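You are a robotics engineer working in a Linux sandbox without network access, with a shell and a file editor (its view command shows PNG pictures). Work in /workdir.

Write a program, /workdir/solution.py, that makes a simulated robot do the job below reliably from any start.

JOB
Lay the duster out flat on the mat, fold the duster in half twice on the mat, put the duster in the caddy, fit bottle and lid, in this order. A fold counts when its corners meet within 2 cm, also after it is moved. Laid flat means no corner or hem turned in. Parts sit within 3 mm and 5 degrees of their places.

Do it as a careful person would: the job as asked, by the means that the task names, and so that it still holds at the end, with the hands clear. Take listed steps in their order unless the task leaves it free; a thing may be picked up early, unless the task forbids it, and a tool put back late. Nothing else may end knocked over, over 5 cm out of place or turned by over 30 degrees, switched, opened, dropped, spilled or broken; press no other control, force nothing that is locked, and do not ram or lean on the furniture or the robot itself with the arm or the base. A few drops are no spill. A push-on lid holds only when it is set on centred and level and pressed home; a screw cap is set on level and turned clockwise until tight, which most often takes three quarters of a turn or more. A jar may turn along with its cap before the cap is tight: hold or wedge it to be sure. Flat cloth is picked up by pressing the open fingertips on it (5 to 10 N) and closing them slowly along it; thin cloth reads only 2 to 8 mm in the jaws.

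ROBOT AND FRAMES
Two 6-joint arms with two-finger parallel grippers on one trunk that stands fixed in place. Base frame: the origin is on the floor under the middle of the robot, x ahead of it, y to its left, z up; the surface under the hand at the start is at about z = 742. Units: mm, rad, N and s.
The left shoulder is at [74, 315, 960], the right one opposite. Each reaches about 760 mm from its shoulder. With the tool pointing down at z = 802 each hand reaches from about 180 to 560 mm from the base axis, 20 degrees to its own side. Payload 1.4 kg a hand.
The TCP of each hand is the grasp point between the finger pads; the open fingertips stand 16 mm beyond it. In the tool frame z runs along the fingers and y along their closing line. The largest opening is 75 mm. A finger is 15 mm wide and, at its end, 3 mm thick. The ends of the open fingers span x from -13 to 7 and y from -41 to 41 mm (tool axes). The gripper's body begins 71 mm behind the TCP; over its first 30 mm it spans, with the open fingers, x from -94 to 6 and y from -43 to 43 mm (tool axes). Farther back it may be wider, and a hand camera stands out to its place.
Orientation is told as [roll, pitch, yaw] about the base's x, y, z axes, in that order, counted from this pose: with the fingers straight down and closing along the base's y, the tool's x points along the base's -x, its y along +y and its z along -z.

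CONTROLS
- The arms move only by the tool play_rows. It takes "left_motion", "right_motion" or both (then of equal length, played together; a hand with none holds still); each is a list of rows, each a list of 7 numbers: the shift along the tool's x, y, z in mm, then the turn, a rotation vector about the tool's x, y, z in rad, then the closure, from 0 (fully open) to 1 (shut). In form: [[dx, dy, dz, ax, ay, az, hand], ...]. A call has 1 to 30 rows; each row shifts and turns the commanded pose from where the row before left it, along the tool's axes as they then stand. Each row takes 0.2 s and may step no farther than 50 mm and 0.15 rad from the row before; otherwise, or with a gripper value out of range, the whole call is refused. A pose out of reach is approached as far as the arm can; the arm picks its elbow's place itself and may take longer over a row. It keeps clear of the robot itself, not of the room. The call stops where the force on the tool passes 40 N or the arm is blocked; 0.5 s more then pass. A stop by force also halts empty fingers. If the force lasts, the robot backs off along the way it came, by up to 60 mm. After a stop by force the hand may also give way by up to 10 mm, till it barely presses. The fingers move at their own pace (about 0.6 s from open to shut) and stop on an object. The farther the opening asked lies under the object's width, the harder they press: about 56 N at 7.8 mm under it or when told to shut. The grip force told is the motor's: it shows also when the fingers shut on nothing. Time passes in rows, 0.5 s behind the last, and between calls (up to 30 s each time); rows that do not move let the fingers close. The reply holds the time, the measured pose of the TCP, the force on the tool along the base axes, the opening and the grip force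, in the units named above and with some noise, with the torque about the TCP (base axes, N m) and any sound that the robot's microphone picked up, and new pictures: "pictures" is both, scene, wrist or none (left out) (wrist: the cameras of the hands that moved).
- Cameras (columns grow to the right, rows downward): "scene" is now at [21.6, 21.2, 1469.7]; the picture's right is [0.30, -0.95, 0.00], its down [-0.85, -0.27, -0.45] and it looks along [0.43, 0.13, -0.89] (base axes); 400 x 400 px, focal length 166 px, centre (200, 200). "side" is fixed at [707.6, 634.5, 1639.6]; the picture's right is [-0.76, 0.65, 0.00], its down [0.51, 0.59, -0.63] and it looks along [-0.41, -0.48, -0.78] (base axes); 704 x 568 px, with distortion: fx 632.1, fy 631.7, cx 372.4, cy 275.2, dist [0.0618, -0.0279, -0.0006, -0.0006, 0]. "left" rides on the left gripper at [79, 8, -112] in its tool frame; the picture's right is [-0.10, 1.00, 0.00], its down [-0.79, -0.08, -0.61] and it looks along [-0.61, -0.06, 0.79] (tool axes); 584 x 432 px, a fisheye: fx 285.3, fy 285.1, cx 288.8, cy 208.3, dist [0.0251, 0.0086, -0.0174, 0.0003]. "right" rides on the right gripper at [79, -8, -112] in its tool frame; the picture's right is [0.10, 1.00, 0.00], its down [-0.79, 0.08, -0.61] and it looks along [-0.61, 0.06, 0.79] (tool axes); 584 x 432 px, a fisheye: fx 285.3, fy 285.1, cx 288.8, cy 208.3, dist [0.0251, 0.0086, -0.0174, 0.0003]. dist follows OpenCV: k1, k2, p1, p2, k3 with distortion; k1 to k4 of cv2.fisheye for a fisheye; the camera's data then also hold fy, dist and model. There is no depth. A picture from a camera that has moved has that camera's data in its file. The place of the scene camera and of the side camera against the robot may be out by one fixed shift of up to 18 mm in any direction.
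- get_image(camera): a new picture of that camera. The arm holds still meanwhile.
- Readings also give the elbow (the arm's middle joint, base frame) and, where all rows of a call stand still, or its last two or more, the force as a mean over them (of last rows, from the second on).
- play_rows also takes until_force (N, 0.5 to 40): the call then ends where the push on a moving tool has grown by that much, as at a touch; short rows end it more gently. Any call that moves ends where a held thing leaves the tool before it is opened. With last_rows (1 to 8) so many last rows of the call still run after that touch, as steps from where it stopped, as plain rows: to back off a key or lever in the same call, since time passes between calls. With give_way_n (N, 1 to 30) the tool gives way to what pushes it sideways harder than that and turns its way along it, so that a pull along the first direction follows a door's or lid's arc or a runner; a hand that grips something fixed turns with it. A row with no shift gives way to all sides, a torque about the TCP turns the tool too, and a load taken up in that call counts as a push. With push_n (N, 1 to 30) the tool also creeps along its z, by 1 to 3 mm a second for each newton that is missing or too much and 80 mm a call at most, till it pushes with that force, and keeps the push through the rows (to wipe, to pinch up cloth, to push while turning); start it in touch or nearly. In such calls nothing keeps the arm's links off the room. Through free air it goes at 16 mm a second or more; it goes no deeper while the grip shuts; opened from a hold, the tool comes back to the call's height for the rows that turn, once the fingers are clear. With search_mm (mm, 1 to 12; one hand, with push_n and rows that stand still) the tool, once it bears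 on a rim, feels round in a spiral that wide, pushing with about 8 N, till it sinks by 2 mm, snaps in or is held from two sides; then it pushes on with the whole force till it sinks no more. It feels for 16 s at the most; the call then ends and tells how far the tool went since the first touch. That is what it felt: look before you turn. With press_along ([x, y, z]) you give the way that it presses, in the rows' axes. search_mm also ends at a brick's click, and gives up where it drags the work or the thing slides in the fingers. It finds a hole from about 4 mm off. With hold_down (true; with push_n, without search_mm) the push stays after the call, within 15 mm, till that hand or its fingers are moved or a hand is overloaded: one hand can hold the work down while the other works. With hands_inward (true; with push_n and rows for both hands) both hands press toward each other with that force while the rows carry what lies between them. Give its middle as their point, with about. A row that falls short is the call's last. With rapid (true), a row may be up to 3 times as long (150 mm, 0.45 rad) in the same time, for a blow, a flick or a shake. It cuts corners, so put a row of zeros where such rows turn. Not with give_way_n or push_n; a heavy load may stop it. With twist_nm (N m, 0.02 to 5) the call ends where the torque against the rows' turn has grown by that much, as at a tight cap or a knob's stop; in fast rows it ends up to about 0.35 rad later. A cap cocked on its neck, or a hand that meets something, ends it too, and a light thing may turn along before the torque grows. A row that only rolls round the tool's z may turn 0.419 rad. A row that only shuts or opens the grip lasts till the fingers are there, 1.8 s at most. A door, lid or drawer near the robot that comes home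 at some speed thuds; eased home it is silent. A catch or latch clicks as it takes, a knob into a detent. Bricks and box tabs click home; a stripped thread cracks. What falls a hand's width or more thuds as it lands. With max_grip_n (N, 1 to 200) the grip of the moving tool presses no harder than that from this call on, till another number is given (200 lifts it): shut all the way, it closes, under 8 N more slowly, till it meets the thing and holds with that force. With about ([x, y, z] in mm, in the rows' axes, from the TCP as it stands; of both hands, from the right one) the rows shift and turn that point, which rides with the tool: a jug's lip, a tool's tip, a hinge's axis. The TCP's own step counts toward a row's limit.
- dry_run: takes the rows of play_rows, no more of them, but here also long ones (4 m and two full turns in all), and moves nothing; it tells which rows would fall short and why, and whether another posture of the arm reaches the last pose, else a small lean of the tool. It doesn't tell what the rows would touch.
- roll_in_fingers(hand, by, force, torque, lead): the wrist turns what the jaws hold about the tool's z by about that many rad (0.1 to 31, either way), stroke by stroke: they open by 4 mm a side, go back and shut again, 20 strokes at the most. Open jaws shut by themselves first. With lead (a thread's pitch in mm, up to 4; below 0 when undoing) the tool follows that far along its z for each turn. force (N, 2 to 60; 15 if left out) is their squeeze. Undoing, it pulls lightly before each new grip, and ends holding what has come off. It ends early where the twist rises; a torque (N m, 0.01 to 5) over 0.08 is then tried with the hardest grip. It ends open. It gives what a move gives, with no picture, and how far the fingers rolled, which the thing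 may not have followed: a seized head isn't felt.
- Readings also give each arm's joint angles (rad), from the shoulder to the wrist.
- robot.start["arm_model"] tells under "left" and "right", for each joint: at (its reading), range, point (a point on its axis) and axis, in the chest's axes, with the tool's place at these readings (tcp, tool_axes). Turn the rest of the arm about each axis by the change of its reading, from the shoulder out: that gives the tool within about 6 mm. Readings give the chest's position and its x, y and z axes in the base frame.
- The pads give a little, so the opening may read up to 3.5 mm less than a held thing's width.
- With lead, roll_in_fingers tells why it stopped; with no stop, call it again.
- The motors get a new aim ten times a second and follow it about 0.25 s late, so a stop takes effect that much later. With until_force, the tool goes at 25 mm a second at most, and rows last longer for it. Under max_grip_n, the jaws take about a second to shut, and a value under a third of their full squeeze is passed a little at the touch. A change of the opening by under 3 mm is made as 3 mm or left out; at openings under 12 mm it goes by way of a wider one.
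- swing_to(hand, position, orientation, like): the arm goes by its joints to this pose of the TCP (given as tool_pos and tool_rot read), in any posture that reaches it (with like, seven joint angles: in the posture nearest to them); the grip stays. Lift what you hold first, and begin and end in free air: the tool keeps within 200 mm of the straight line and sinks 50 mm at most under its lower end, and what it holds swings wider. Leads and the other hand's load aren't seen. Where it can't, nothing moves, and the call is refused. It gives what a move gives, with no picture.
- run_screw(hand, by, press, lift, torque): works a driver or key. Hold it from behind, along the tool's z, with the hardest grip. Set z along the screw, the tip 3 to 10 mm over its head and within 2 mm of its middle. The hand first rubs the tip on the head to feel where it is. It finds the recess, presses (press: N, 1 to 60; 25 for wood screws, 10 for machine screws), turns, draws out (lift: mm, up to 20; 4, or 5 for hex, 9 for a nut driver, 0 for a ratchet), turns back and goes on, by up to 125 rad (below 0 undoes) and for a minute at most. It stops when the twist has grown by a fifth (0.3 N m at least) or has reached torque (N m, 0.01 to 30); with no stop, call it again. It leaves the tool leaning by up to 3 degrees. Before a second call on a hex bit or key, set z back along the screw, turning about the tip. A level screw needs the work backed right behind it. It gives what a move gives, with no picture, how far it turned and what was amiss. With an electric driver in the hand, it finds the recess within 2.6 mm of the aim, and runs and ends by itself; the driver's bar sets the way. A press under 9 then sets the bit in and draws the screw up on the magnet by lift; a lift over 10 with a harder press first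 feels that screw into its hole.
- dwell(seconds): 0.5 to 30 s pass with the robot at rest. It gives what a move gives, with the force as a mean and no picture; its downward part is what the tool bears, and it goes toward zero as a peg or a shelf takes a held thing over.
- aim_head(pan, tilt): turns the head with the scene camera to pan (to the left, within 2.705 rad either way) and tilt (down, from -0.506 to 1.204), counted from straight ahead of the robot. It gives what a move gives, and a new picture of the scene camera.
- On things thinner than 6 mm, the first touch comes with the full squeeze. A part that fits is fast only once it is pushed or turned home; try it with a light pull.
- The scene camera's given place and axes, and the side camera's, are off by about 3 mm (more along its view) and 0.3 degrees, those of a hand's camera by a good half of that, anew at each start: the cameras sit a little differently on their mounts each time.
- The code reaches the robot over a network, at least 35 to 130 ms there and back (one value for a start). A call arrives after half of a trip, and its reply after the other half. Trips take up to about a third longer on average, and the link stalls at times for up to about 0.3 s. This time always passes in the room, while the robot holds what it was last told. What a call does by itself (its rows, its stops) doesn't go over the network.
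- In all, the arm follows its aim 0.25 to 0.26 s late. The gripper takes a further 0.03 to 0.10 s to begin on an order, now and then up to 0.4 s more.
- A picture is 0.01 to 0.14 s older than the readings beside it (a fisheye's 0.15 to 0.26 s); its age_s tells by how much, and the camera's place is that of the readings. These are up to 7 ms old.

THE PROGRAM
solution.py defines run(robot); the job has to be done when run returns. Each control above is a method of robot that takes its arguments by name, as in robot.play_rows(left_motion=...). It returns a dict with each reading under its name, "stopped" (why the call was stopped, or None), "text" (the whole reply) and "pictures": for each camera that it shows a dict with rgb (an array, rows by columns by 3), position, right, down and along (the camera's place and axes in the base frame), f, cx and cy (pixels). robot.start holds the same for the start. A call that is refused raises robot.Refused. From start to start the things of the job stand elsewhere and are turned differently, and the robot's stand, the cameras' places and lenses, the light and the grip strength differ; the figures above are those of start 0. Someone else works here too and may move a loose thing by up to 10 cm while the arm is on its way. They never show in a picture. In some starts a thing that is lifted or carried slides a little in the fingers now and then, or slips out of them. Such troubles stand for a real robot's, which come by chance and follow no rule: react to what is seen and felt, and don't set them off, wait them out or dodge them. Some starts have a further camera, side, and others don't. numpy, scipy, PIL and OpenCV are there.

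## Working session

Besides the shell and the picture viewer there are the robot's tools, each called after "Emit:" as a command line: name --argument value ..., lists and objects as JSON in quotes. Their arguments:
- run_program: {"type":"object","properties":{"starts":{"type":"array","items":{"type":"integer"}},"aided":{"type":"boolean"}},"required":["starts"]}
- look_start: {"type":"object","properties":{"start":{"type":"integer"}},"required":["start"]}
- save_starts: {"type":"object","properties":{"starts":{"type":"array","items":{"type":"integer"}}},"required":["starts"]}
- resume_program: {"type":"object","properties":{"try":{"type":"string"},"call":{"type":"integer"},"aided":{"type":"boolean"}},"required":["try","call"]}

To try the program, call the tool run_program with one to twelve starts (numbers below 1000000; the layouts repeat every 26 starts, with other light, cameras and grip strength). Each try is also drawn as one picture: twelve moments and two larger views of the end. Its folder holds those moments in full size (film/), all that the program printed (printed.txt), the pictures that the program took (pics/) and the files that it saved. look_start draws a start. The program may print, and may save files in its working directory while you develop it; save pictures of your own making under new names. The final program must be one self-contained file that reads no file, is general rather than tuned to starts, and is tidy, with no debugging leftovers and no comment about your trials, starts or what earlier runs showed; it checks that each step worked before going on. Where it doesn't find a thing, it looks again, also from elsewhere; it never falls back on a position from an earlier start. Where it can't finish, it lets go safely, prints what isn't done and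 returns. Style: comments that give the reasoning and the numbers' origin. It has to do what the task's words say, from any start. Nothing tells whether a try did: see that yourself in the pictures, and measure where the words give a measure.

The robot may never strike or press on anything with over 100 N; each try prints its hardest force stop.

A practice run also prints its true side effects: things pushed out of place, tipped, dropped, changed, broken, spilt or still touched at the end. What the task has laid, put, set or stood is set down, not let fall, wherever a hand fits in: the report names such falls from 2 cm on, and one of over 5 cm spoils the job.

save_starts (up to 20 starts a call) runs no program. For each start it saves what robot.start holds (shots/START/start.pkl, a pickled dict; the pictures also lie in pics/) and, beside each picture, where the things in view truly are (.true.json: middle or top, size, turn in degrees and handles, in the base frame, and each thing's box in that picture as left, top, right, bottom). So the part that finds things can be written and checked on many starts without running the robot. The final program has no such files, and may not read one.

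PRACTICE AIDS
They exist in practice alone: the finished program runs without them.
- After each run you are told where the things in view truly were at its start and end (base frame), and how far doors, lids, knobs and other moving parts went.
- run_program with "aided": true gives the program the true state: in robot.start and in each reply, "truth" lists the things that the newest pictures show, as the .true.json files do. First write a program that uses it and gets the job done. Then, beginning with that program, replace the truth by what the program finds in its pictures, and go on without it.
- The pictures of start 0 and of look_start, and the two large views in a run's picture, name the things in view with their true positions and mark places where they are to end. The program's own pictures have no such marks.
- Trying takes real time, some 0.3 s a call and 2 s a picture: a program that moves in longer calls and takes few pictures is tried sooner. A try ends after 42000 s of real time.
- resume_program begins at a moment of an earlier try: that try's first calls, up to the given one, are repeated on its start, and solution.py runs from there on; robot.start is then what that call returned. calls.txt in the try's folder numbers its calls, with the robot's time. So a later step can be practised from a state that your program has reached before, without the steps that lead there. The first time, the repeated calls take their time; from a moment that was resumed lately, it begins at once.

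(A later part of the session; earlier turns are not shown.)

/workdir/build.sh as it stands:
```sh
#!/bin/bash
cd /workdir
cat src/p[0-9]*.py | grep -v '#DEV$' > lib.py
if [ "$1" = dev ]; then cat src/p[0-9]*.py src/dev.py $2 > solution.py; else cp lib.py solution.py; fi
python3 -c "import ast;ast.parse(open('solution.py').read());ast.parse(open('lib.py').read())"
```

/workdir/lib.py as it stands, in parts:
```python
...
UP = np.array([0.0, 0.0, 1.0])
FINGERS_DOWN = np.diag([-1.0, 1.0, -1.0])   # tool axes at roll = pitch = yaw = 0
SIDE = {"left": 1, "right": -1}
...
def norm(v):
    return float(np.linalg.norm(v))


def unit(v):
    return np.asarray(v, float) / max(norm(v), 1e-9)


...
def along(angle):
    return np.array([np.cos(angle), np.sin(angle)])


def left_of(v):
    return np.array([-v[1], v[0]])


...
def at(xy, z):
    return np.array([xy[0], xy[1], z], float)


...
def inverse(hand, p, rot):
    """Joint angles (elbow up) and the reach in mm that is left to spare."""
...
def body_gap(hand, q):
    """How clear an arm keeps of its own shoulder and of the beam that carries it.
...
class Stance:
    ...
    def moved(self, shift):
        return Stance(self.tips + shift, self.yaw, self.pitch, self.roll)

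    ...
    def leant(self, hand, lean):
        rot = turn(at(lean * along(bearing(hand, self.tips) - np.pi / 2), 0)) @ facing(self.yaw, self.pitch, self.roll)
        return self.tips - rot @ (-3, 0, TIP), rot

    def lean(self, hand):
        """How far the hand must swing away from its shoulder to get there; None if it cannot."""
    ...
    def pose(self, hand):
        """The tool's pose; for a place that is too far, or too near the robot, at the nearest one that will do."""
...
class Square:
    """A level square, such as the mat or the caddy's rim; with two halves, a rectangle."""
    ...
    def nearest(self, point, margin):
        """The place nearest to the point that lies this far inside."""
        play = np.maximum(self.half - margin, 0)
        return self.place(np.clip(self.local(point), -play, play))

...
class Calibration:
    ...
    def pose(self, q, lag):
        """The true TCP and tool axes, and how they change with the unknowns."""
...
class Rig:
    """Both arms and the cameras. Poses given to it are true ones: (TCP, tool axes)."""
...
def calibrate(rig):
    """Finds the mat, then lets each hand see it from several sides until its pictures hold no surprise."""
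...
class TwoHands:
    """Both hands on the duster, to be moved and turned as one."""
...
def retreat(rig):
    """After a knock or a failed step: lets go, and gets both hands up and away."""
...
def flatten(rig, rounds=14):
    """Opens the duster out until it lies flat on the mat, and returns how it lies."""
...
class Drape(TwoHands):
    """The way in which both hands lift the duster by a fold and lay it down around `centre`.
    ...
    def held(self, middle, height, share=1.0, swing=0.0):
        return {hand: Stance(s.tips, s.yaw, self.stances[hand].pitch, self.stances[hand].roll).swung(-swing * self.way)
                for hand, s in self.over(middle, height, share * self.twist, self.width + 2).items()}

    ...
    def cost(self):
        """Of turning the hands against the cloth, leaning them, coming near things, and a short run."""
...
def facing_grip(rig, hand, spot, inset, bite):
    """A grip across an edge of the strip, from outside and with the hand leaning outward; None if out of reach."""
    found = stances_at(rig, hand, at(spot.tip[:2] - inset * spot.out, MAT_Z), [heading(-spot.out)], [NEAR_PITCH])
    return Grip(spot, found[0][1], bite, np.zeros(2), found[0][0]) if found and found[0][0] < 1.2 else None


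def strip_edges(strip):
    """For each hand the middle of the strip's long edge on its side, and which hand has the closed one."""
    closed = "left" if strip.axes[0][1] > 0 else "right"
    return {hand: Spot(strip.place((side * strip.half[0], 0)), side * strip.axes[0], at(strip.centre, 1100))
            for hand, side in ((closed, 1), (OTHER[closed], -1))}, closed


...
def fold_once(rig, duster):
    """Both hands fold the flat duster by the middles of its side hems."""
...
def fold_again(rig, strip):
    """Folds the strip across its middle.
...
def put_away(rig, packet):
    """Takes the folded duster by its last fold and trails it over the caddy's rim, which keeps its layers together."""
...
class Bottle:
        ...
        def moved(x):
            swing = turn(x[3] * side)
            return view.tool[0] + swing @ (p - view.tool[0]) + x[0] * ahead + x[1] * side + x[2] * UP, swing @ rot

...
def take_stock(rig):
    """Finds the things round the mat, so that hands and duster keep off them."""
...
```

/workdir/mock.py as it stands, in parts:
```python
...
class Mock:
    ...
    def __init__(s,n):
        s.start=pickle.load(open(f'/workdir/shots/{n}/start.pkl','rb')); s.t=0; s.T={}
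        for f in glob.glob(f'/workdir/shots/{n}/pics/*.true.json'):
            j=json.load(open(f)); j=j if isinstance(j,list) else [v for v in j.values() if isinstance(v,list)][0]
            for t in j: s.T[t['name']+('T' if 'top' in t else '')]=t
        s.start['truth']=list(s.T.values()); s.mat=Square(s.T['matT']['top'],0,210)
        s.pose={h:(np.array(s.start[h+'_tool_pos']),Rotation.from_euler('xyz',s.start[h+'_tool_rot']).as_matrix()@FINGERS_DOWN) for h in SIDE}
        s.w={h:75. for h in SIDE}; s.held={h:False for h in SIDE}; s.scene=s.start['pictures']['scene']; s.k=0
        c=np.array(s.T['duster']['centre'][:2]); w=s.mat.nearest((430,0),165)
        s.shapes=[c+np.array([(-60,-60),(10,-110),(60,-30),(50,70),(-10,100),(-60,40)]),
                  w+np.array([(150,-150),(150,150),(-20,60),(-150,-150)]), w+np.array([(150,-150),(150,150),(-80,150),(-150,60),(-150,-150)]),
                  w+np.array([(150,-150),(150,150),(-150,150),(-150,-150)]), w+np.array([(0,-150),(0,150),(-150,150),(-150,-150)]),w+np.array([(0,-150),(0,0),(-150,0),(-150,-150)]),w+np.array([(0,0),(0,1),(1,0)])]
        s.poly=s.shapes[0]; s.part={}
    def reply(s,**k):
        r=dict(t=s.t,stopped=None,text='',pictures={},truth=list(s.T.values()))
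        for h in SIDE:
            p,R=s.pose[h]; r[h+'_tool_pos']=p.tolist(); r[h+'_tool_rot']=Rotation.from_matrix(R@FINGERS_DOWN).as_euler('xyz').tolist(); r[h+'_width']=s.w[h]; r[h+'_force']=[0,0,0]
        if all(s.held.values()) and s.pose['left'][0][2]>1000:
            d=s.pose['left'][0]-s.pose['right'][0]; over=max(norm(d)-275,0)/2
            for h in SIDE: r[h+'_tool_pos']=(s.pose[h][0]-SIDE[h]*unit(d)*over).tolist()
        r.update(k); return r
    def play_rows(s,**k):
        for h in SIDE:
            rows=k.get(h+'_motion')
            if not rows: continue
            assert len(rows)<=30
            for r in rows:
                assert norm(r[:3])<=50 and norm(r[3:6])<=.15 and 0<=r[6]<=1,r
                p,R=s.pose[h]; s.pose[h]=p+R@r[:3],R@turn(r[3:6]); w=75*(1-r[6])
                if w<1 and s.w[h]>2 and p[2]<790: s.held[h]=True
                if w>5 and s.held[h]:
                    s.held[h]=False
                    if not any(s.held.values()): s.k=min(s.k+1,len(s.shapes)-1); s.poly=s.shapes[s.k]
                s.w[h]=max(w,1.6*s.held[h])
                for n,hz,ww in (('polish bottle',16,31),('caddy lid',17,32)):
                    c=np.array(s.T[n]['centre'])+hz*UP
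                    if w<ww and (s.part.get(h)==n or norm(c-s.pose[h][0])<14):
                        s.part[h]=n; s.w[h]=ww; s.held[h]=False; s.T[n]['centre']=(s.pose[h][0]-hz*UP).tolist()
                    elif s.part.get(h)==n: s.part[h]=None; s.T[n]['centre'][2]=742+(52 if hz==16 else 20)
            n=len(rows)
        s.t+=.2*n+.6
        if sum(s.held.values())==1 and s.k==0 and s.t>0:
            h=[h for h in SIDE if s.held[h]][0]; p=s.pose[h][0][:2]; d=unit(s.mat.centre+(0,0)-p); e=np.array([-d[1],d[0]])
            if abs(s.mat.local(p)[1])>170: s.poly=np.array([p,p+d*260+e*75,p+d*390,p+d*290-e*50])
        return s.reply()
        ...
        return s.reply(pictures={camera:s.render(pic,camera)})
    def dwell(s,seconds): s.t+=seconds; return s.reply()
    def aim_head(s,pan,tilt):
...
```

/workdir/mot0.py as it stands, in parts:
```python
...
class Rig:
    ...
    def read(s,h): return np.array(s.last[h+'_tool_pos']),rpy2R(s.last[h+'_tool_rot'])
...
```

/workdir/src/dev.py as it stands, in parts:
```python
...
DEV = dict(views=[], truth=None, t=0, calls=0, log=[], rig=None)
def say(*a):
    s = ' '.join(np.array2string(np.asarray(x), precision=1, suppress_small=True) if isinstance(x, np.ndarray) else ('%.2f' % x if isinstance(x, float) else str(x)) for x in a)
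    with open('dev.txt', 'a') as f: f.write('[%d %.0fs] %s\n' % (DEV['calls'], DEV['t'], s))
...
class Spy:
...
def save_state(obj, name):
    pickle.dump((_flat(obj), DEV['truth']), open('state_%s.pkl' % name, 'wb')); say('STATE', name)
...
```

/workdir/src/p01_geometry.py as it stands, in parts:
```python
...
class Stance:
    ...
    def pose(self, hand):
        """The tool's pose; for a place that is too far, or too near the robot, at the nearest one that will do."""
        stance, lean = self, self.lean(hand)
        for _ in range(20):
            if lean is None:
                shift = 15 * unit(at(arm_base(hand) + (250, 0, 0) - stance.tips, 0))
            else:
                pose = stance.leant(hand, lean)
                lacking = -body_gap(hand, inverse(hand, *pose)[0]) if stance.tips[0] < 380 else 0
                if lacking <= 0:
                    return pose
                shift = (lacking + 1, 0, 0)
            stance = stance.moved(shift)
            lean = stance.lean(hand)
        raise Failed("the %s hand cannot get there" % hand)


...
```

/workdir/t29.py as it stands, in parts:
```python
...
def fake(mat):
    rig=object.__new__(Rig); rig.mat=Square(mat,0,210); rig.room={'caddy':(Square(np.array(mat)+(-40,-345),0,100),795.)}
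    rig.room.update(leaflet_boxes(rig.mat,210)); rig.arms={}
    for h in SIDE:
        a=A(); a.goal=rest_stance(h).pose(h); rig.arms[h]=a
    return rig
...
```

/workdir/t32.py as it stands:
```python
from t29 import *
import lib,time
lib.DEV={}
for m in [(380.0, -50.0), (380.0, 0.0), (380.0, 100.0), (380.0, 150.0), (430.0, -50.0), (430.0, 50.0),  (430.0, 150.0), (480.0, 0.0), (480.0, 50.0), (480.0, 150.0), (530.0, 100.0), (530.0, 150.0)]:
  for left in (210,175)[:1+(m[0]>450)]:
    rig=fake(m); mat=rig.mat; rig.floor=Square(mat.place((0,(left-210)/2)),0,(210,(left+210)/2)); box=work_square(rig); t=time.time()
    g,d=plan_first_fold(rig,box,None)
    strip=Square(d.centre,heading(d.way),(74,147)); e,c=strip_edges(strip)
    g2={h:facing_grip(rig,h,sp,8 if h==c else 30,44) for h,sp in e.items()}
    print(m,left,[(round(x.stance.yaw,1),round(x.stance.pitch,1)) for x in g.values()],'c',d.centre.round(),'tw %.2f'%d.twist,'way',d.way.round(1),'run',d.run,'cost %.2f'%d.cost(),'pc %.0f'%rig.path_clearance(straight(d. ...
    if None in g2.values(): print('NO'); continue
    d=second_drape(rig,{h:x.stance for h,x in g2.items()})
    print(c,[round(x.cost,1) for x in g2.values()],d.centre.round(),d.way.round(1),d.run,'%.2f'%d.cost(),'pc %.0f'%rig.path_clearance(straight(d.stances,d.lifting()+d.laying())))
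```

```bash
cd /workdir; cat src/p02_camera.py | sed -n 1,182p
```

```text
# ----------------------------------------------------------------------------
# Cameras and colours
# ----------------------------------------------------------------------------

class View:
    """One picture with its lens and its place."""

    def __init__(self, picture):
        self.rgb = np.asarray(picture["rgb"])
        self.p = np.array(picture["position"], float)
        axes = np.array([picture["right"], picture["down"], picture["along"]], float)
        self.rot = Rotation.from_matrix(axes.T).as_matrix()
        self.focal = np.array([picture["f"], picture.get("fy", picture["f"])], float)
        self.centre = np.array([picture["cx"], picture["cy"]], float) - 0.5   # pixel middles are whole numbers here
        self.fisheye = np.array(picture["dist"][:4]) if picture.get("model") == "fisheye" else None
        self.smooth = cv2.GaussianBlur(self.rgb.astype(np.float32), (0, 0), 0.7)
        # Shares of red, green and blue don't depend on the light; the 20 calms the noise in the dark.
        self.share = self.smooth / (self.smooth.sum(2, keepdims=True) + 20)

    def _stretch(self, theta):
        return 1 + sum(k * theta ** (2 * i + 2) for i, k in enumerate(self.fisheye))

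    def rays(self, uv):
        """Unit rays of pixels, in the camera's axes."""
        m = (np.reshape(uv, (-1, 2)) - self.centre) / self.focal
        radius = np.maximum(np.hypot(*m.T), 1e-9)
        theta = np.arctan(radius)
        if self.fisheye is not None:
            for _ in range(8):
                theta = radius / self._stretch(theta)
        return np.c_[m * (np.sin(theta) / radius)[:, None], np.cos(theta)]

    def project(self, points):
        c = (np.reshape(points, (-1, 3)) - self.p) @ self.rot
        radius = np.maximum(np.hypot(c[:, 0], c[:, 1]), 1e-9)
        theta = np.minimum(np.arctan2(radius, c[:, 2]), 1.4)
        out = np.tan(theta) if self.fisheye is None else theta * self._stretch(theta)
        return c[:, :2] * (out / radius)[:, None] * self.focal + self.centre

    def on_plane(self, uv, z):
        d = self.rays(uv) @ self.rot.T
        return self.p + d * ((z - self.p[2]) / np.minimum(d[:, 2], -0.02))[:, None]

    def inside(self, uv, border=3):
        """In the frame and, for a fisheye, in its image circle (radius about 305 px)."""
        rows, cols = self.rgb.shape[:2]
        ok = np.all((uv >= border) & (uv <= np.array([cols, rows]) - 1 - border), axis=-1)
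        return ok & (np.linalg.norm(uv - self.centre, axis=-1) < 300 - border)

    # The mat has about 0.3 more blue than red in its shares, the bluish-grey table under 0.08.
    def blue(self):
        r, g, b = np.moveaxis(self.share, 2, 0)
        return (b - r > 0.16) & (b - g > 0.07)

    def yellowness(self):
        """About 0.3 on the duster, 0 on anything grey, below 0 on the mat and the lid."""
        r, g, b = np.moveaxis(self.share, 2, 0)
        return np.minimum(r, g) - b - np.maximum(r - g - 0.1, 0)

    def yellow(self):
        return self.yellowness() > 0.11

    def cyan(self):
        """0 to 1. Of its excess of blue over red, the mat has about 0.44 in green too, the bottle 0.16 more."""
        r, g, b = np.moveaxis(self.share, 2, 0)
        hue, blue = (g - r) / np.maximum(b - r, 0.01), self.blue()
        mat = np.median(hue[blue]) if blue.sum() > 5000 else 0.44
        return ramp(hue - mat, 0.03, 0.13) * ramp(b - r, 0.09, 0.2) * (hue < 0.85)

    def ridges(self):
        """Thin bright lines stand out here, by about 0.17 for the caddy's rim."""
        shade = np.log(self.rgb.sum(2, dtype=np.float32) + 30)
        return cv2.GaussianBlur(shade, (0, 0), 0.8) - cv2.GaussianBlur(shade, (0, 0), 2.5)

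    def red(self):
        r, g, b = np.moveaxis(self.share, 2, 0)
        return (r - g > 0.10) & (g - b < 0.06)

    def grey(self):
        return np.ptp(self.share, axis=2) < 0.12


def hand_camera(hand):
    """Place and axes of a hand's camera in its tool frame, as the task gives them."""
    s = SIDE[hand]
    axes = np.array([[-0.10 * s, 1.0, 0.0], [-0.79, -0.08 * s, -0.61], [-0.61, -0.06 * s, 0.79]])
    return np.array([79.0, 8.0 * s, -112.0]), Rotation.from_matrix(axes.T).as_matrix()


def behind_gripper(uv, width):
    """Which pixels of a hand's picture its own gripper may hide (outline read off the pictures)."""
    across, v = np.abs(uv[..., 0] - 290), uv[..., 1]
    inner = width * 0.98   # the fingertips part by about 2 px for each mm of opening
    finger = (v > 155) & (across > 0.85 * inner - 8) & (across < inner + 14 + (v - 155) * (0.6 + width / 220))
    return finger | ((v > 285) & (across < 215))


def sample(image, uv):
    return ndimage.map_coordinates(image, [uv[..., 1], uv[..., 0]], order=1, mode="nearest")


def blobs(mask, least):
    """The connected parts of a mask with at least so many pixels, largest first."""
    count, labels, stats, _ = cv2.connectedComponentsWithStats(mask.astype(np.uint8))
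    order = sorted(range(1, count), key=lambda i: -stats[i, cv2.CC_STAT_AREA])
    return [labels == i for i in order if stats[i, cv2.CC_STAT_AREA] >= least]


def outline(mask, step=2):
    """Points on the outer border of a mask, with their outward normals."""
    contours, _ = cv2.findContours(mask.astype(np.uint8), cv2.RETR_EXTERNAL, cv2.CHAIN_APPROX_NONE)
    uv = np.vstack([c[::step, 0] for c in contours] + [np.zeros((0, 2))]).astype(float)
    soft = cv2.GaussianBlur(mask.astype(np.float32), (0, 0), 2.5)
    normal = -np.c_[sample(cv2.Sobel(soft, -1, 1, 0), uv), sample(cv2.Sobel(soft, -1, 0, 1), uv)]
    return uv, normal / (np.linalg.norm(normal, axis=1, keepdims=True) + 1e-9)


def sharpen_edge(image, uv, normal):
    """Moves border points along their normals to where `image` rises most."""
    steps = np.arange(-3.5, 4.6, 0.5)
    profile = sample(image, uv[:, None] + steps[:, None] * normal[:, None])
    rise = np.maximum(np.diff(profile, axis=1), 0) ** 2
    return uv + normal * ((rise @ (steps[1:] - 0.25)) / (rise.sum(1) + 1e-9))[:, None]


class Square:
    """A level square, such as the mat or the caddy's rim; with two halves, a rectangle."""

    def __init__(self, centre, yaw, half):
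        self.centre, self.yaw, self.half = np.array(centre[:2], float), float(yaw), np.array(half, float)
        self.axes = np.array([along(yaw), along(yaw + np.pi / 2)])

    def local(self, points):
        return (np.asarray(points)[..., :2] - self.centre) @ self.axes.T

    def place(self, local):
        return self.centre + np.asarray(local, float) @ self.axes

    def outside(self, points):
        """How far points lie outside the nearest side (below 0 inside)."""
        return (np.abs(self.local(points)) - self.half).max(-1)

    def distance(self, points):
        return np.linalg.norm(np.maximum(np.abs(self.local(points)) - self.half, 0), axis=-1)

    def nearest(self, point, margin):
        """The place nearest to the point that lies this far inside."""
        play = np.maximum(self.half - margin, 0)
        return self.place(np.clip(self.local(point), -play, play))

    def side_of(self, points):
        """0 to 3 for the side that each point lies at."""
        q = self.local(points)
        return np.where(np.abs(q[:, 0]) > np.abs(q[:, 1]), 2 * (q[:, 0] < 0), 1 + 2 * (q[:, 1] < 0))

    def corners(self):
        return self.place(self.half * np.array([[-1, -1], [1, -1], [1, 1], [-1, 1]]))


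def mat_border(view):
    """Pixels where the blue mat meets the bare table, to a fraction of a pixel."""
    blue = cv2.morphologyEx(view.blue().astype(np.uint8), cv2.MORPH_OPEN, np.ones((3, 3)))
    parts = blobs(blue, 0.003 * blue.size)
    if not parts:
        return np.zeros((0, 2))
    uv, normal = outline(np.any(parts, axis=0), 2 if view.fisheye is not None else 1)
    beyond, within, red = uv + 4 * normal, uv - 4 * normal, view.smooth[..., 0]
    ok = view.inside(beyond) & (sample(view.grey().astype(np.float32), beyond) > 0.9)
    ok &= sample(red, beyond) > 1.35 * sample(red, within) + 5   # the table is lighter, the gripper darker
    return sharpen_edge(0.6 * red + 0.4 * view.smooth[..., 1], uv[ok], normal[ok])


def border_misfit(square, z, rays, p, rot):
    """About how many radians each ray misses the square's nearest side by, and its point."""
    d = rays @ rot.T
    dive = np.minimum(d[:, 2], -0.05)
    length = (z - p[2]) / dive
    points = p + d * length[:, None]
    crossing = np.sum(d[:, :2] * square.axes[square.side_of(points) % 2], axis=1)
    return square.outside(points) / length * -dive / np.hypot(dive, crossing), points
```

```bash
cd /workdir; sed -i 's/box=work_square(rig); t=/box=work_square(rig); box=Square(box.centre,box.yaw,(147.,147.)); t=/' t32.py; ./build.sh; time python3 t32.py
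```

```text
(380.0, -50.0) 210 [(-1.6, -0.0), (1.6, -0.0)] c [390. -50.] tw -1.00 way [ 0.5 -0.8] run 160 cost 1.45 pc 14 2.3s | right [np.float64(0.5), np.float64(0.5)] [370.   0.] [-0.8 -0.5] 240 0.50 pc 21
(380.0, 0.0) 210 [(-1.6, -0.0), (1.6, -0.0)] c [390.   0.] tw -0.85 way [ 0.7 -0.8] run 160 cost 1.20 pc 17 2.1s | right [np.float64(0.5), np.float64(0.5)] [370.  -0.] [-0.8 -0.7] 240 0.58 pc 2
(380.0, 100.0) 210 [(1.5, -0.0), (1.6, -0.0)] c [390. 100.] tw -1.00 way [ 0.5 -0.8] run 160 cost 0.86 pc 9 1.0s | right [np.float64(0.5), np.float64(0.5)] [400.  15.] [-0.8 -0.5] 240 0.63 pc 6
(380.0, 150.0) 210 [(1.6, -0.0), (1.6, -0.0)] c [390.  94.] tw -1.00 way [ 0.5 -0.8] run 160 cost 0.85 pc 8 1.1s | right [np.float64(0.5), np.float64(0.5)] [400.  65.] [-0.8 -0.5] 240 0.73 pc 6
(430.0, -50.0) 210 [(-1.6, -0.0), (1.6, -0.0)] c [430.   0.] tw -1.00 way [-0.5  0.8] run 240 cost 1.38 pc 6 2.0s | left [np.float64(0.5), np.float64(0.5)] [370.  -0.] [-0.8 -0.5] 240 0.50 pc 21
(430.0, 50.0) 210 [(-1.6, -0.0), (1.6, -0.0)] c [391.  50.] tw -0.85 way [-0.7  0.8] run 220 cost 1.11 pc 0 1.4s | left [np.float64(0.5), np.float64(0.5)] [370.  -0.] [-0.8 -0.7] 240 0.63 pc -1
(430.0, 150.0) 210 [(1.6, -0.0), (1.6, -0.0)] c [396.  94.] tw -1.00 way [ 0.5 -0.8] run 160 cost 0.88 pc 8 1.0s | right [np.float64(0.5), np.float64(0.5)] [370.  65.] [-0.8 -0.5] 240 1.04 pc -4
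(480.0, 0.0) 210 [(1.4, -0.0), (1.6, -0.0)] c [447.  -0.] tw -1.15 way [ 0.4 -0.9] run 190 cost 1.04 pc 6 2.0s | right [np.float64(0.5), np.float64(0.5)] [395.  -0.] [-0.9 -0.4] 240 0.50 pc 24
(480.0, 0.0) 175 [(1.4, -0.0), (1.6, -0.0)] c [447.  -0.] tw -1.15 way [ 0.4 -0.9] run 190 cost 1.04 pc 6 2.2s | right [np.float64(0.5), np.float64(0.5)] [395.  -0.] [-0.9 -0.4] 240 0.50 pc 24
(480.0, 50.0) 210 [(1.4, -0.0), (1.6, -0.0)] c [447.  50.] tw -1.15 way [-0.4  0.9] run 230 cost 1.07 pc 13 1.8s | left [np.float64(0.5), np.float64(0.5)] [395.  -0.] [-0.9 -0.4] 240 0.92 pc -4
(480.0, 50.0) 175 [(1.4, -0.0), (1.6, -0.0)] c [447.  32.] tw -1.15 way [-0.4  0.9] run 210 cost 1.26 pc 13 1.6s | left [np.float64(0.5), np.float64(0.5)] [395.  -0.] [-0.9 -0.4] 240 0.92 pc -4
(480.0, 150.0) 210 [(-1.6, -0.0), (1.6, -0.0)] c [447. 150.] tw 1.15 way [0.4 0.9] run 190 cost 1.93 pc 1 1.8s | left [np.float64(1.0), np.float64(0.5)] [430.  65.] [ 0.9 -0.4] 210 0.72 pc -4
(480.0, 150.0) 175 [(-1.6, -0.0), (1.6, -0.0)] c [447. 132.] tw 1.15 way [0.4 0.9] run 190 cost 1.89 pc 0 1.1s | left [np.float64(1.0), np.float64(0.5)] [430.  65.] [ 0.9 -0.4] 210 0.72 pc -4
(530.0, 100.0) 210 [(-1.6, -0.0), (-1.3, -0.0)] c [497. 100.] tw 1.15 way [0.4 0.9] run 190 cost 1.76 pc 22 1.4s | left [np.float64(0.5), np.float64(0.5)] [445.  15.] [ 0.9 -0.4] 170 1.12 pc -4
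(530.0, 100.0) 175 [(-1.6, -0.0), (-1.3, -0.0)] c [497.  82.] tw 1.15 way [0.4 0.9] run 190 cost 1.69 pc 22 1.5s | left [np.float64(0.5), np.float64(0.5)] [445.  15.] [ 0.9 -0.4] 170 1.12 pc -4
(530.0, 150.0) 210 [(-1.6, -0.0), (1.6, 0.2)] c [497. 150.] tw 1.15 way [0.4 0.9] run 190 cost 2.45 pc 3 1.4s | left [np.float64(1.0), np.float64(0.5)] [445.  65.] [ 0.9 -0.4] 170 1.12 pc -4
(530.0, 150.0) 175 [(-1.6, -0.0), (1.6, 0.2)] c [497. 132.] tw 1.15 way [0.4 0.9] run 190 cost 2.40 pc 11 1.4s | left [np.float64(1.0), np.float64(0.5)] [445.  65.] [ 0.9 -0.4] 170 1.12 pc -4
real	0m30.207s
user	0m30.104s
sys	0m0.124s
```

```bash
cd /workdir; python3 - <<'E'
s=open('mock.py').read()
s=s.replace("r[h+'_width']=s.w[h]; r[h+'_force']=[0,0,0]","r[h+'_width']=s.w[h]; r[h+'_force']=[0,0,0]; r[h+'_finger_force']=0.; r[h+'_joint angles']=[0]*7")
s=s.replace("assert norm(r[:3])<=50 and norm(r[3:6])<=.15 and 0<=r[6]<=1,r","m=3 if k.get('rapid') else 1\n                assert norm(r[:3])<=50*m and norm(r[3:6])<=.15*m and 0<=r[6]<=1,r")
s=s.replace("if w<1 and s.w[h]>2 and p[2]<790: s.held[h]=True","if norm(r[:3])>3 and s.held[h]: s.dir=unit((s.pose[h][0]-p)[:2])\n                if w<2.5 and s.w[h]>2.6 and p[2]<790 and s.open[h]: s.held[h]=True\n                s.open[h]=w>2.5")
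s=s.replace("if w>5 and s.held[h]:","if w>9 and s.held[h]:")
s=s.replace("if not any(s.held.values()): s.k=min(s.k+1,len(s.shapes)-1); s.poly=s.shapes[s.k]","""if not any(s.held.values()):
                        s.k=min(s.k+1,len(s.shapes)-1); s.poly=s.shapes[s.k]
                        if s.k in (4,5):
                            a,b=s.was['left'],s.was['right']; u=unit(a-b); v=left_of(u)*np.sign(left_of(u)@s.dir); c=(a+b)/2; L=147 if s.k==4 else 74
                            s.poly=np.array([c+u*L+v*22,c-u*L+v*22,c-u*L-v*125,c+u*L-v*125])
                        if s.k==6: s.poly=np.array(s.T['caddyT']['top'][:2])+np.array([(-70,-70),(70,-70),(70,70),(-70,70)])
                if s.held[h]: s.was[h]=s.pose[h][0][:2]""")
s=s.replace("s.w[h]=max(w,1.6*s.held[h])","s.w[h]=max(w,(w+1.6+3*(s.k>=4))*s.held[h])")
s=s.replace("s.poly=s.shapes[0]; s.part={}","s.poly=s.shapes[0]; s.part={}; s.was={}; s.open={h:True for h in SIDE}")
s=s.replace("    def dwell(","""    def swing_to(s,hand,position,orientation,like=None):
        s.pose[hand]=np.array(position),Rotation.from_euler('xyz',orientation).as_matrix()@FINGERS_DOWN; s.t+=1; return s.reply()
    def dwell(""")
s=s.replace("(150,-150),(150,150),(-150,150),(-150,-150)]), w+np.array([(0,-150)","(147,-147),(147,147),(-147,147),(-147,-147)]), w+np.array([(0,-150)")
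open('mock.py','w').write(s)
E
cat > e8.py <<'E'
def run(robot):
    global SHUT
    robot=Spy(robot); rig=Rig(robot); DEV['limit']=480; i=DEV['var']%12
    SHUT=2.0 if i%2 else 0.0
    DEV['shake']=(i//2)%2; DEV['swing']=0.5*((i//3)%2); DEV['carry']=i%3; DEV['high']=890 if i//6 else 830
    T2=(12,0,6,46); first=[(70,30,4,56),(100,30,4,70),(100,45,0,60),T2][(i+i//4)%4]
    DEV['tents']=[first,(100,50,4,70)]+([T2] if first!=T2 else [])
    say('VARIANT',i,'shut',SHUT,{k:DEV[k] for k in ('shake','swing','carry','high','tents')})
    try:
        calibrate(rig); DEV['rig']=rig; take_stock(rig)
        DEV['stop']=lambda d: DEV['t']>310 or (DEV['t']>260 and d.spread>.88)
        try:
            d=flatten(rig); say('FLATTEN ENDED',d.spread); save_state(rig,'flat%d'%DEV['calls'])
            if d.spread>.75:
                s=fold_once(rig,d); say('DONE fold1'); save_state((rig,s),'strip%d'%DEV['calls'])
                p=fold_again(rig,s); say('DONE fold2'); save_state((rig,p),'packet%d'%DEV['calls'])
                put_away(rig,p); say('DONE away')
        except Failed as e: say('FAILED cloth',e); retreat(rig)
    except TimeUp: say('TIME UP')
E
./build.sh dev e8.py; (time python3 mock.py 0) 2>&1 | tail -20; grep -v '^.*view [0-9]' /tmp/mock_start0/dev.txt | cut -c1-220 | tail -50
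```

```text
    ~~~~~~~~~~~~~~~~~~~~~~~~~~~~~~~~~~~~~~~~~~~~~~~~~~~~~~~~~~~~~~~~~~~~~~~~~~~~~~~~~~~~~~~~~~~~~~^^
  File "/workdir/solution.py", line 1630, in run
    dev_look(rig, [], 'hang') #DEV
    ~~~~~~~~^^^^^^^^^^^^^^^^^
  File "/workdir/solution.py", line 2489, in dev_look
    if label in ('hang','draped','carried','inside','tent','shaken','unshaken') and not side_view(rig,label+'_side'):
                                                                                        ~~~~~~~~~^^^^^^^^^^^^^^^^^^^
  File "/workdir/solution.py", line 2457, in side_view
    if 'side' in rig.robot.start['pictures']: return keep(View(rig.robot.get_image(camera='side')['pictures']['side']), label)
                                                               ~~~~~~~~~~~~~~~~~~~^^^^^^^^^^^^^^^
  File "/workdir/solution.py", line 2430, in g
    r = f(**k); DEV['calls'] += 1; DEV['t'] = r.get('t', DEV['t'])
  File "/workdir/mock.py", line 73, in get_image
    if camera=='side': raise Refused()
                       ^^^^^^^^^^^^^^^
Refused

real	0m15.464s
user	0m17.745s
sys	0m0.733s
[0 0s] VARIANT 0 shut 0.00 {'shake': 0, 'swing': 0.0, 'carry': 0, 'high': 830, 'tents': [(70, 30, 4, 56), (100, 50, 4, 70), (12, 0, 6, 46)]}
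[19 31s] ROUND 0 spread 0.21 true 0.20 top 810.00 gaps [ 83.7 160.8  76.6 116.6  82.9 183.5] unseen 0 [0.96, 0.8, 0.48, 0.4, 0.24, 0.24] style 0
[19 31s] flat? [108.9 175.6] stray -18.06 17.08 short 23.24 out -63.99 yaw -0.05
[19 31s] pair 0.19 0.19
[26 42s] PINCH left Corner [475.3  11.9 745.4] q 0.96 angle 1.55 own 1 14.28 bite 40 draw 20.00 cost 0.00 yaw 57 pitch -0.00 shift [ 0.4 -0.5  0. ] err [-16.1  13.7 -30.4] F [0. 0. 0.]
[27 45s] shut [1.6] [0.0]
[28 46s] lifted [1.6]
[34 66s] second 0.60 [(0.03, 380), (0.1, 380), (0.63, 277), (0.49, 293), (0.36, 289), (0.5, 263)]
[40 76s] PINCH right Spot [466.3  59.8 744. ] q 0.00 angle 0.00 own 1 35.90 bite 40 draw 0.00 cost 0.24 yaw -5 pitch 0.30 shift [ 0. -0.  0.] err [-26.3 -17.5 -36.1] F [0. 0. 0.]
[41 78s] shut [1.6] [0.0]
[42 79s] lifted [1.6]
[44 85s] stretch 276.17 265.30 [0. 0. 0.] [0. 0. 0.]
[45 87s] stretch 298.17 261.89 [0. 0. 0.] [0. 0. 0.]
```

```bash
cd /workdir; sed -i "s/s.t=0; s.T={}/s.t=0; s.T={}; s.start['pictures'].pop('side',None)/" mock.py; for n in 0 1; do (python3 mock.py $n 2>&1 | tail -8) & done; wait; grep -v '^.*view [0-9]' /tmp/mock_start0/dev.txt | cut -c1-200 | tail -42
```

```text
1 ended 311.19999999999993
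0 ended 291.8
[88 154s] lifted [1.6, 1.6]
[90 160s] stretch 275.99 267.52 [0. 0. 0.] [0. 0. 0.]
[91 161s] stretch 297.99 263.66 [0. 0. 0.] [0. 0. 0.]
[92 161s] lay way 1 start -179.06 end 133.06 twist -0.01 width 259.66 overhang [55.3 54.6] cost 0.00
[96 170s]   tips left [540.3 192.1 730.5] w 70.00
[97 170s]   tips right [543.1 -66.8 740.6] w 70.00
[101 176s] ROUND 3 spread 0.99 true 0.20 top 810.00 gaps [ 83.7 160.8  76.6 116.6  82.9 183.5] unseen 0 [1.0, 1.0, 1.0, 1.0] style 0
[101 176s] flat? [292.6 292.6] stray -0.69 0.79 short 1.09 out -18.03 yaw -0.00
[101 176s] FLATTEN ENDED 0.99
[101 176s] STATE flat101
[108 184s] PINCH left Spot [424.3 200.9 744. ] q 0.00 angle 0.00 own 2 45.22 bite 44.00 draw 0.00 cost 0.18 yaw 85 pitch -0.00 shift [0. 0. 0.] err [-25.4  10.  -20.2] F [0. 0. 0.]
[108 184s] PINCH right Spot [423.7 -91.7 744. ] q 0.00 angle 0.00 own 1 129.83 bite 44.00 draw 0.00 cost 0.00 yaw 89 pitch -0.00 shift [-0. -1.  0.] err [-15.3  -6.7 -24.7] F [0. 0. 0.]
[109 186s] shut [1.6, 1.6] [0.0, 0.0]
[110 188s] lifted [1.6, 1.6]
[110 188s] drape [390.   99.6] twist -1.00 way [ 53.9 -84.2] run 160 width 263.56 cost 0.86
[116 199s]   tips left [535.1 130.  765.5] w 1.60
[117 199s]   tips right [303.4 -13.4 752.3] w 1.60
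[125 212s] FOLD size [145.9 293.2] at [443.3  13.3] yaw -1.01 stray -1.11 1.17 spread 0.50 gaps [ 83.7 160.8  76.6 116.6  82.9 183.5] top 810.00 open 0.20
[125 212s] DONE fold1
[125 212s] STATE strip125
[132 223s] PINCH right Spot [481.9 -48.6 744. ] q 0.00 angle 0.00 own 1 73.49 bite 44.00 draw 0.00 cost 0.48 yaw 121 pitch 0.60 shift [-0.5  0.8  0. ] err [-11.8 -17.2 -33.1] F [0. 0. 0.]
[133 225s] shut [4.6] [0.0]
[134 227s] lifted [4.6]
[136 228s]   tips right [469.8 -21.9 828.1] w 4.60
[137 228s] TENT 70 30 4 56 gap 25.89
[143 236s] PINCH left Spot [408.8  68.8 744. ] q 0.00 angle 0.00 own 0 64.19 bite 56 draw 0.00 cost 0.48 yaw -58 pitch 0.60 shift [-4.2  6.8  0. ] err [-25.9  22.  -25.7] F [0. 0. 0.]
[144 238s] shut [4.6] [0.0]
[145 240s] lifted [4.6]
[146 240s]   tips left [427.4  46.  783.7] w 4.60
[147 240s] drape [400.   14.6] twist 0.00 way [-84.9 -52.8] run 240 width 99.65 cost 0.63
[153 252s]   tips left [334.7  26.  763.1] w 4.60
[154 252s]   tips right [380.9 -53.5 752.5] w 4.60
[159 260s] FOLD size [146.  146.6] at [402.   12.6] yaw -2.61 stray -0.60 0.46 spread 0.25 gaps [ 83.7 160.8  76.6 116.6  82.9 183.5] top 810.00 open 0.20
[159 260s] DONE fold2
[159 260s] STATE packet159
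[168 274s] PINCH right Spot [339.2 -24.6 744. ] q 0.00 angle 0.00 own 1 146.90 bite 44.00 draw 0.00 cost 0.00 yaw 30 pitch -0.00 shift [-0. -0.  0.] err [ -9.   -9.6 -22.2] F [0. 0. 0.]
[169 277s] shut [4.6] [0.0]
[170 278s] lifted [4.6]
[171 278s]   tips right [349.9 -12.3 774.5] w 4.60
[178 286s]   tips right [ 332.8 -299.1  755.2] w 4.60
[183 292s] FOLD size [140.1 139.9] at [ 338.8 -245.3] yaw -0.00 stray -0.82 0.72 spread 0.23 gaps [ 83.7 160.8  76.6 116.6  82.9 183.5] top 810.00 open 0.20
[183 292s] DONE away
```

```bash
cd /workdir; export OMP_NUM_THREADS=1 OPENBLAS_NUM_THREADS=1; seq 2 11 | xargs -P2 -I{} sh -c 'python3 mock.py {} 2>&1 | tail -4; grep -E "FAILED|DONE|TIME" /tmp/mock_start{}/dev.txt | tr "\n" " "; echo'
```

```text
3 ended 226.5999999999999
[135 222s] DONE fold1 [135 222s] FAILED cloth the folded duster is out of reach 
2 ended 262.79999999999995
[142 239s] DONE fold1 [154 258s] FAILED cloth the folded duster is out of reach 
4 ended 215.20000000000002
[125 209s] DONE fold1 [125 209s] FAILED cloth the folded duster is out of reach 
5 ended 301.40000000000003
[124 213s] DONE fold1 [159 270s] DONE fold2 [183 301s] DONE away 
6 ended 323.1999999999999
[141 238s] DONE fold1 [175 291s] DONE fold2 [199 323s] DONE away 
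7 ended 305.5999999999999
[137 223s] DONE fold1 [171 273s] DONE fold2 [195 306s] DONE away 
8 ended 291.99999999999994
[120 202s] DONE fold1 [155 259s] DONE fold2 [179 292s] DONE away 
9 ended 306.19999999999993
[126 216s] DONE fold1 [163 273s] DONE fold2 [187 306s] DONE away 
10 ended 263.99999999999983
[141 241s] DONE fold1 [153 259s] FAILED cloth the folded duster is out of reach 
11 ended 285.79999999999995
[159 280s] DONE fold1 [159 280s] FAILED cloth the folded duster is out of reach 
```

```bash
cd /workdir; python3 - <<'E'
s=open('mock.py').read()
s=s.replace("if norm(r[:3])>3 and s.held[h]: s.dir=unit((s.pose[h][0]-p)[:2])","if norm((s.pose[h][0]-p)[:2])>9 and s.held[h] and 775<p[2]: s.dir=unit((s.pose[h][0]-p)[:2])")
s=s.replace("s.poly=np.array([c+u*L+v*22,c-u*L+v*22,c-u*L-v*125,c+u*L-v*125])","s.poly=np.array([c+u*L+v*22,c-u*L+v*22,c-u*L-v*125,c+u*L-v*125]); print('laid',c,v,s.dir)")
open('mock.py','w').write(s)
E
export OMP_NUM_THREADS=1 OPENBLAS_NUM_THREADS=1; for n in 2 3 4 10 11 0; do echo $n; done | xargs -P2 -I{} sh -c 'python3 mock.py {} 2>&1 | tail -4; grep -E "FAILED|DONE|TIME|drape |FOLD" /tmp/mock_start{}/dev.txt | cut -c1-100; echo'
```

```text
laid [418.40424121 -94.74676097] [ 0.57841447 -0.81574304] [ 0.07553397 -0.99714323]
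3 ended 228.99999999999991
[123 203s] drape [390.  -50.1] twist -1.00 way [ 54.1 -84.1] run 160 width 263.31 cost 1.45
[135 222s] FOLD size [145.3 292.7] at [386.3 -52.9] yaw -0.95 stray -0.75 0.86 spread 0.49 gaps [ 69
[135 222s] DONE fold1
[136 224s] FAILED cloth the right hand cannot get there

laid [427.83358178 143.26105163] [-0.39138498  0.92022703] [-0.43121674  0.90224837]
laid [348.44903718  -5.71899403] [-0.91923421 -0.39371114] [-0.99393239 -0.10999273]
2 ended 314.59999999999997
[127 214s] drape [445.6  99.8] twist -1.15 way [-41.   91.2] run 230 width 262.44 cost 0.90
[139 234s] FOLD size [145.7 292.7] at [446.7  95.6] yaw 1.98 stray -0.81 0.55 spread 0.49 gaps [101.
[139 234s] DONE fold1
[161 262s] drape [393.9  14.7] twist 0.00 way [-91.9 -39.3] run 240 width 97.35 cost 1.12
[173 283s] FOLD size [145.8 146.9] at [394.7  14.1] yaw 3.55 stray -0.64 0.49 spread 0.25 gaps [101.
[173 283s] DONE fold2
[197 315s] FOLD size [139.9 139.8] at [ 439.3 -245.2] yaw 0.00 stray -0.63 0.64 spread 0.23 gaps [10
[197 315s] DONE away

laid [425.8820923  -39.65095785] [ 0.68384671 -0.72962572] [ 0.58072965 -0.81409648]
4 ended 211.20000000000005
[110 184s] drape [390.  -0.] twist -0.85 way [ 66.  -75.1] run 160 width 263.36 cost 1.20
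[122 203s] FOLD size [145.5 292.4] at [388.4  -2.4] yaw -0.82 stray -0.80 0.83 spread 0.49 gaps [ 92
[122 203s] DONE fold1
[123 206s] FAILED cloth the right hand cannot get there

laid [425.90504055 149.91377061] [-0.44564125  0.89521164] [-0.59430967  0.80423629]
laid [343.51229531 -15.3404446 ] [-0.89499647 -0.44607323] [-0.8916675  -0.45269093]
10 ended 324.9999999999999
[126 214s] drape [445.7  99.5] twist -1.15 way [-40.9  91.3] run 230 width 263.32 cost 0.91
[138 236s] FOLD size [145.6 292.5] at [447.6 103.2] yaw 2.03 stray -0.75 0.60 spread 0.49 gaps [ 80.
[138 236s] DONE fold1
[160 264s] drape [394.   14.5] twist 0.00 way [-89.  -45.7] run 240 width 100.41 cost 1.06
[173 291s] FOLD size [145.9 146.9] at [388.7   7. ] yaw -2.68 stray -0.65 0.47 spread 0.25 gaps [ 80
[173 291s] DONE fold2
[197 325s] FOLD size [139.9 140. ] at [ 439.  -245.5] yaw -0.00 stray -0.80 0.50 spread 0.23 gaps [ 
[197 325s] DONE away

laid [511.07743591 146.54086792] [0.4691745  0.88310548] [0.34270532 0.93944295]
laid [493.00433684  -8.93690829] [ 0.91350674 -0.40682359] [ 0.87172893 -0.48998845]
11 ended 370.1999999999999
[147 260s] drape [496.4  99.4] twist 1.15 way [40.9 91.2] run 190 width 263.36 cost 1.75
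[159 280s] FOLD size [145.9 292.6] at [486.3 100.4] yaw 1.08 stray -0.78 0.65 spread 0.49 gaps [ 87.
[159 280s] DONE fold1
[181 313s] drape [444.5  14.5] twist 0.00 way [ 87.7 -48. ] run 170 width 109.31 cost 1.32
[193 334s] FOLD size [145.9 146.7] at [445.4  11.5] yaw -0.42 stray -0.72 0.53 spread 0.25 gaps [ 87
[193 334s] DONE fold2
[217 370s] FOLD size [140.1 140.3] at [ 489.3 -245.7] yaw -0.00 stray -0.94 0.79 spread 0.23 gaps [ 
[217 370s] DONE away

laid [417.06391016  57.49428978] [ 0.52989624 -0.84806248] [ 0.49382163 -0.86956322]
laid [358.83981319 -13.44461648] [-0.85895484 -0.51205134] [-0.85355118 -0.52100901]
0 ended 288.4
[110 188s] drape [390.   99.6] twist -1.00 way [ 53.9 -84.2] run 160 width 263.56 cost 0.86
[122 206s] FOLD size [145.8 292.8] at [388.9 100.7] yaw -1.01 stray -0.76 0.68 spread 0.49 gaps [ 83
[122 206s] DONE fold1
[144 236s] drape [400.   14.6] twist 0.00 way [-84.9 -52.8] run 240 width 100.46 cost 0.63
[156 257s] FOLD size [145.9 147. ] at [402.1  12.4] yaw -2.61 stray -1.00 0.51 spread 0.25 gaps [ 83
[156 257s] DONE fold2
[180 288s] FOLD size [140.1 139.9] at [ 338.8 -245.3] yaw 0.00 stray -0.81 0.77 spread 0.23 gaps [ 8
[180 288s] DONE away
```

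```bash
cd /workdir; cat > t33.py <<'E'
from t29 import *
import lib
rig=fake((380,-50)); 
for c,yaw in (((386,-53),-.95),((388,-2),-.82)):
    strip=Square(c,yaw,(73,146)); e,f=strip_edges(strip); g=facing_grip(rig,f,e[f],8,44); s=g.stance
    print(f,s.tips,s.yaw,s.pitch,inverse(f,*s.leant(f,0)))
    for m in (at(-48*along(s.yaw),75),at(-17*along(s.yaw),40)):
        t=s.moved(m); print(inverse(f,*t.leant(f,0)),t.lean(f))
E
python3 t33.py
```

```text
right [ 420.90098537 -101.80493029  745.38785484] 2.191592653589794 0.6 (array([ 0.34024458,  0.89236233,  1.47855537,  0.95788458,  0.99730686,
       -1.90669843]), np.float64(95.78580761305255))
(array([ 0.23551079,  0.84368999,  1.24773036,  1.30183603,  1.02013702,
       -2.02752524]), np.float64(64.099830967689)) None
(array([ 0.30229055,  0.84001616,  1.39964544,  1.11297681,  1.00481611,
       -1.95088239]), np.float64(84.30214237586767)) None
right [428.93327244 -45.86874978 745.38785484] 2.3215926535897933 0.6 (array([ 0.45510614,  1.03723266,  1.19308092,  1.10805684,  1.00019561,
       -1.92437257]), np.float64(57.46381186435343))
(array([ 0.35918167,  1.03847995,  0.88528565,  1.47324601,  1.02172459,
       -2.03471127]), np.float64(26.60940446709691)) None
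(array([ 0.42038473,  1.00202114,  1.09408082,  1.26390606,  1.0073531 ,
       -1.96465274]), np.float64(46.31714018453408)) 1.2687499999999998
```

```bash
cd /workdir; python3 - <<'E'
s=open('src/p01_geometry.py').read()
old='''        stance, lean = self, self.lean(hand)
        for _ in range(20):
'''
new='''        stance = self.moved(0)
        for _ in range(4):      # the yaw gives way where the last joint would pass its end stop
            last = inverse(hand, *stance.leant(hand, 0))[0][5]
            stance.yaw -= SIDE[hand] * (last - np.clip(last, -1.9, 1.9))
        lean = stance.lean(hand)
        for _ in range(20):
'''
assert old in s
open('src/p01_geometry.py','w').write(s.replace(old,new))
E
./build.sh dev e8.py
export OMP_NUM_THREADS=1 OPENBLAS_NUM_THREADS=1; for n in 3 4; do echo $n; done | xargs -P2 -I{} sh -c 'python3 mock.py {} 2>&1 | tail -4; grep -E "FAILED|DONE|TIME|drape |FOLD|TENT" /tmp/mock_start{}/dev.txt | cut -c1-100; echo'
```

```text
laid [418.40424121 -94.74676097] [ 0.57841447 -0.81574304] [ 0.07553397 -0.99714323]
laid [340.26414193 -37.27384112] [-0.92851494 -0.37129504] [-0.83058858 -0.55688654]
3 ended 273.19999999999993
[123 203s] drape [390.  -50.1] twist -1.00 way [ 54.1 -84.1] run 160 width 263.31 cost 1.45
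[135 222s] FOLD size [145.3 292.7] at [386.3 -52.9] yaw -0.95 stray -0.75 0.86 spread 0.49 gaps [ 69
[135 222s] DONE fold1
[147 239s] TENT 12 0 6 46 gap -2.44
[157 251s] drape [370.  -0.] twist 0.00 way [-81.6 -57.9] run 240 width 93.83 cost 0.53
[165 267s] FAILED cloth the left hand cannot get there

laid [425.8820923  -39.65095785] [ 0.68384671 -0.72962572] [ 0.58072965 -0.81409648]
laid [351.74788755 -39.83383472] [-0.90610735 -0.42304783] [-0.75741029 -0.65293924]
4 ended 255.80000000000004
[110 184s] drape [390.  -0.] twist -0.85 way [ 66.  -75.1] run 160 width 263.36 cost 1.20
[122 203s] FOLD size [145.5 292.4] at [388.4  -2.4] yaw -0.82 stray -0.80 0.83 spread 0.49 gaps [ 92
[122 203s] DONE fold1
[134 223s] TENT 100 30 4 70 gap -0.74
[144 235s] drape [370.  -0.] twist 0.00 way [-72.9 -68.4] run 240 width 108.92 cost inf
[152 249s] FAILED cloth the left hand cannot get there
```

```bash
cd /workdir; cat > t34.py <<'E'
from t29 import *
import lib
lib.DEV={}
for m,c,yaw in (((380,-50),(386,-53),-.95),((380,0),(388,-2),-.82)):
    rig=fake(m); rig.floor=rig.mat
    strip=Square(c,yaw,(73,146)); e,f=strip_edges(strip); g={h:facing_grip(rig,h,e[h],8 if h==f else 30,44).stance for h in SIDE}
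    slant=TwoHands(g).line-np.pi/2
    for x in (370,400,430,460):
      for y in (-40,0,40):
        d=Drape(rig,g,rig.floor.nearest((x,y),125),slant,-np.sign(np.sin(slant)))
        out=[]
        for st in (d.held(d.end,13),d.held(d.end+42*d.way,13),d.held(d.end+46*d.way,100)):
            for h,s in st.items():
                l=s.lean(h); out.append('None' if l is None else '%.2f/%.0f'%(l,body_gap(h,inverse(h,*s.leant(h,l))[0])))
        print(m,d.centre.round(),d.run,'%.2f'%d.cost(),out)
E
python3 t34.py
```

```text
(380, -50) [370. -40.] 240 0.47 ['0.00/15', '0.00/126', '0.00/-19', '0.00/91', '0.00/8', '0.00/97']
(380, -50) [370.   0.] 240 0.53 ['0.00/15', '0.00/126', '0.00/-19', '0.00/91', '0.00/8', '0.00/97']
(380, -50) [370.  35.] 200 0.83 ['0.00/15', '0.00/126', '0.00/-19', '0.00/91', '0.00/8', '0.00/97']
(380, -50) [400. -40.] 240 0.58 ['0.00/45', '0.00/142', '0.00/11', 'None', '0.00/21', 'None']
(380, -50) [400.   0.] 240 0.64 ['0.00/45', '0.00/139', '0.00/11', '0.00/121', '0.00/21', '0.00/126']
(380, -50) [400.  35.] 200 0.94 ['0.00/45', '0.00/135', '0.00/11', '0.00/121', '0.00/21', '0.00/126']
(380, -50) [430. -40.] 220 0.81 ['0.00/75', '0.00/133', '0.00/41', 'None', '0.00/45', 'None']
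(380, -50) [430.   0.] 220 0.87 ['0.00/75', '0.00/129', '0.00/41', '0.00/142', '0.00/45', '0.00/156']
(380, -50) [430.  35.] 200 1.05 ['0.00/75', '0.00/125', '0.00/41', '0.00/139', '0.00/45', '0.00/153']
(380, -50) [460. -40.] 180 inf ['0.00/105', 'None', '0.00/71', 'None', '0.00/73', 'None']
(380, -50) [460.   0.] 180 1.23 ['0.00/105', '0.00/118', '0.00/71', '0.00/133', '0.00/73', '0.00/148']
(380, -50) [460.  35.] 180 1.28 ['0.00/105', '0.00/113', '0.00/71', '0.00/130', '0.00/73', '0.00/144']
(380, 0) [370. -40.] 240 inf ['0.00/-1', 'None', '0.00/-24', 'None', '0.00/8', 'None']
(380, 0) [370.  -0.] 240 inf ['0.00/-1', '0.00/140', '0.00/-24', 'None', '0.00/8', 'None']
(380, 0) [370.  40.] 240 inf ['0.00/-1', '0.00/136', '0.00/-24', '0.00/110', '0.00/8', '0.00/115']
(380, 0) [400. -40.] 240 inf ['0.00/29', 'None', '0.00/-1', 'None', '0.00/13', 'None']
(380, 0) [400.   0.] 240 inf ['0.00/29', 'None', '0.00/-1', 'None', '0.00/13', 'None']
(380, 0) [400.  40.] 240 0.78 ['0.00/29', '0.00/126', '0.00/-1', '0.00/139', '0.00/13', '0.00/144']
(380, 0) [430. -40.] 230 inf ['0.00/59', 'None', '0.00/29', 'None', '0.00/35', 'None']
(380, 0) [430.   0.] 230 inf ['0.00/59', 'None', '0.00/29', 'None', '0.00/35', 'None']
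(380, 0) [430.  40.] 230 1.44 ['0.00/59', '0.00/114', '0.00/29', '0.00/130', '0.00/35', '0.00/145']
(380, 0) [460. -40.] 190 inf ['0.00/89', 'None', '0.00/59', 'None', '0.00/62', 'None']
(380, 0) [460.   0.] 190 inf ['0.00/89', 'None', '0.00/59', 'None', '0.00/62', 'None']
(380, 0) [460.  40.] 190 1.86 ['0.00/89', '0.00/97', '0.00/59', 'None', '0.00/62', '1.24/75']
```

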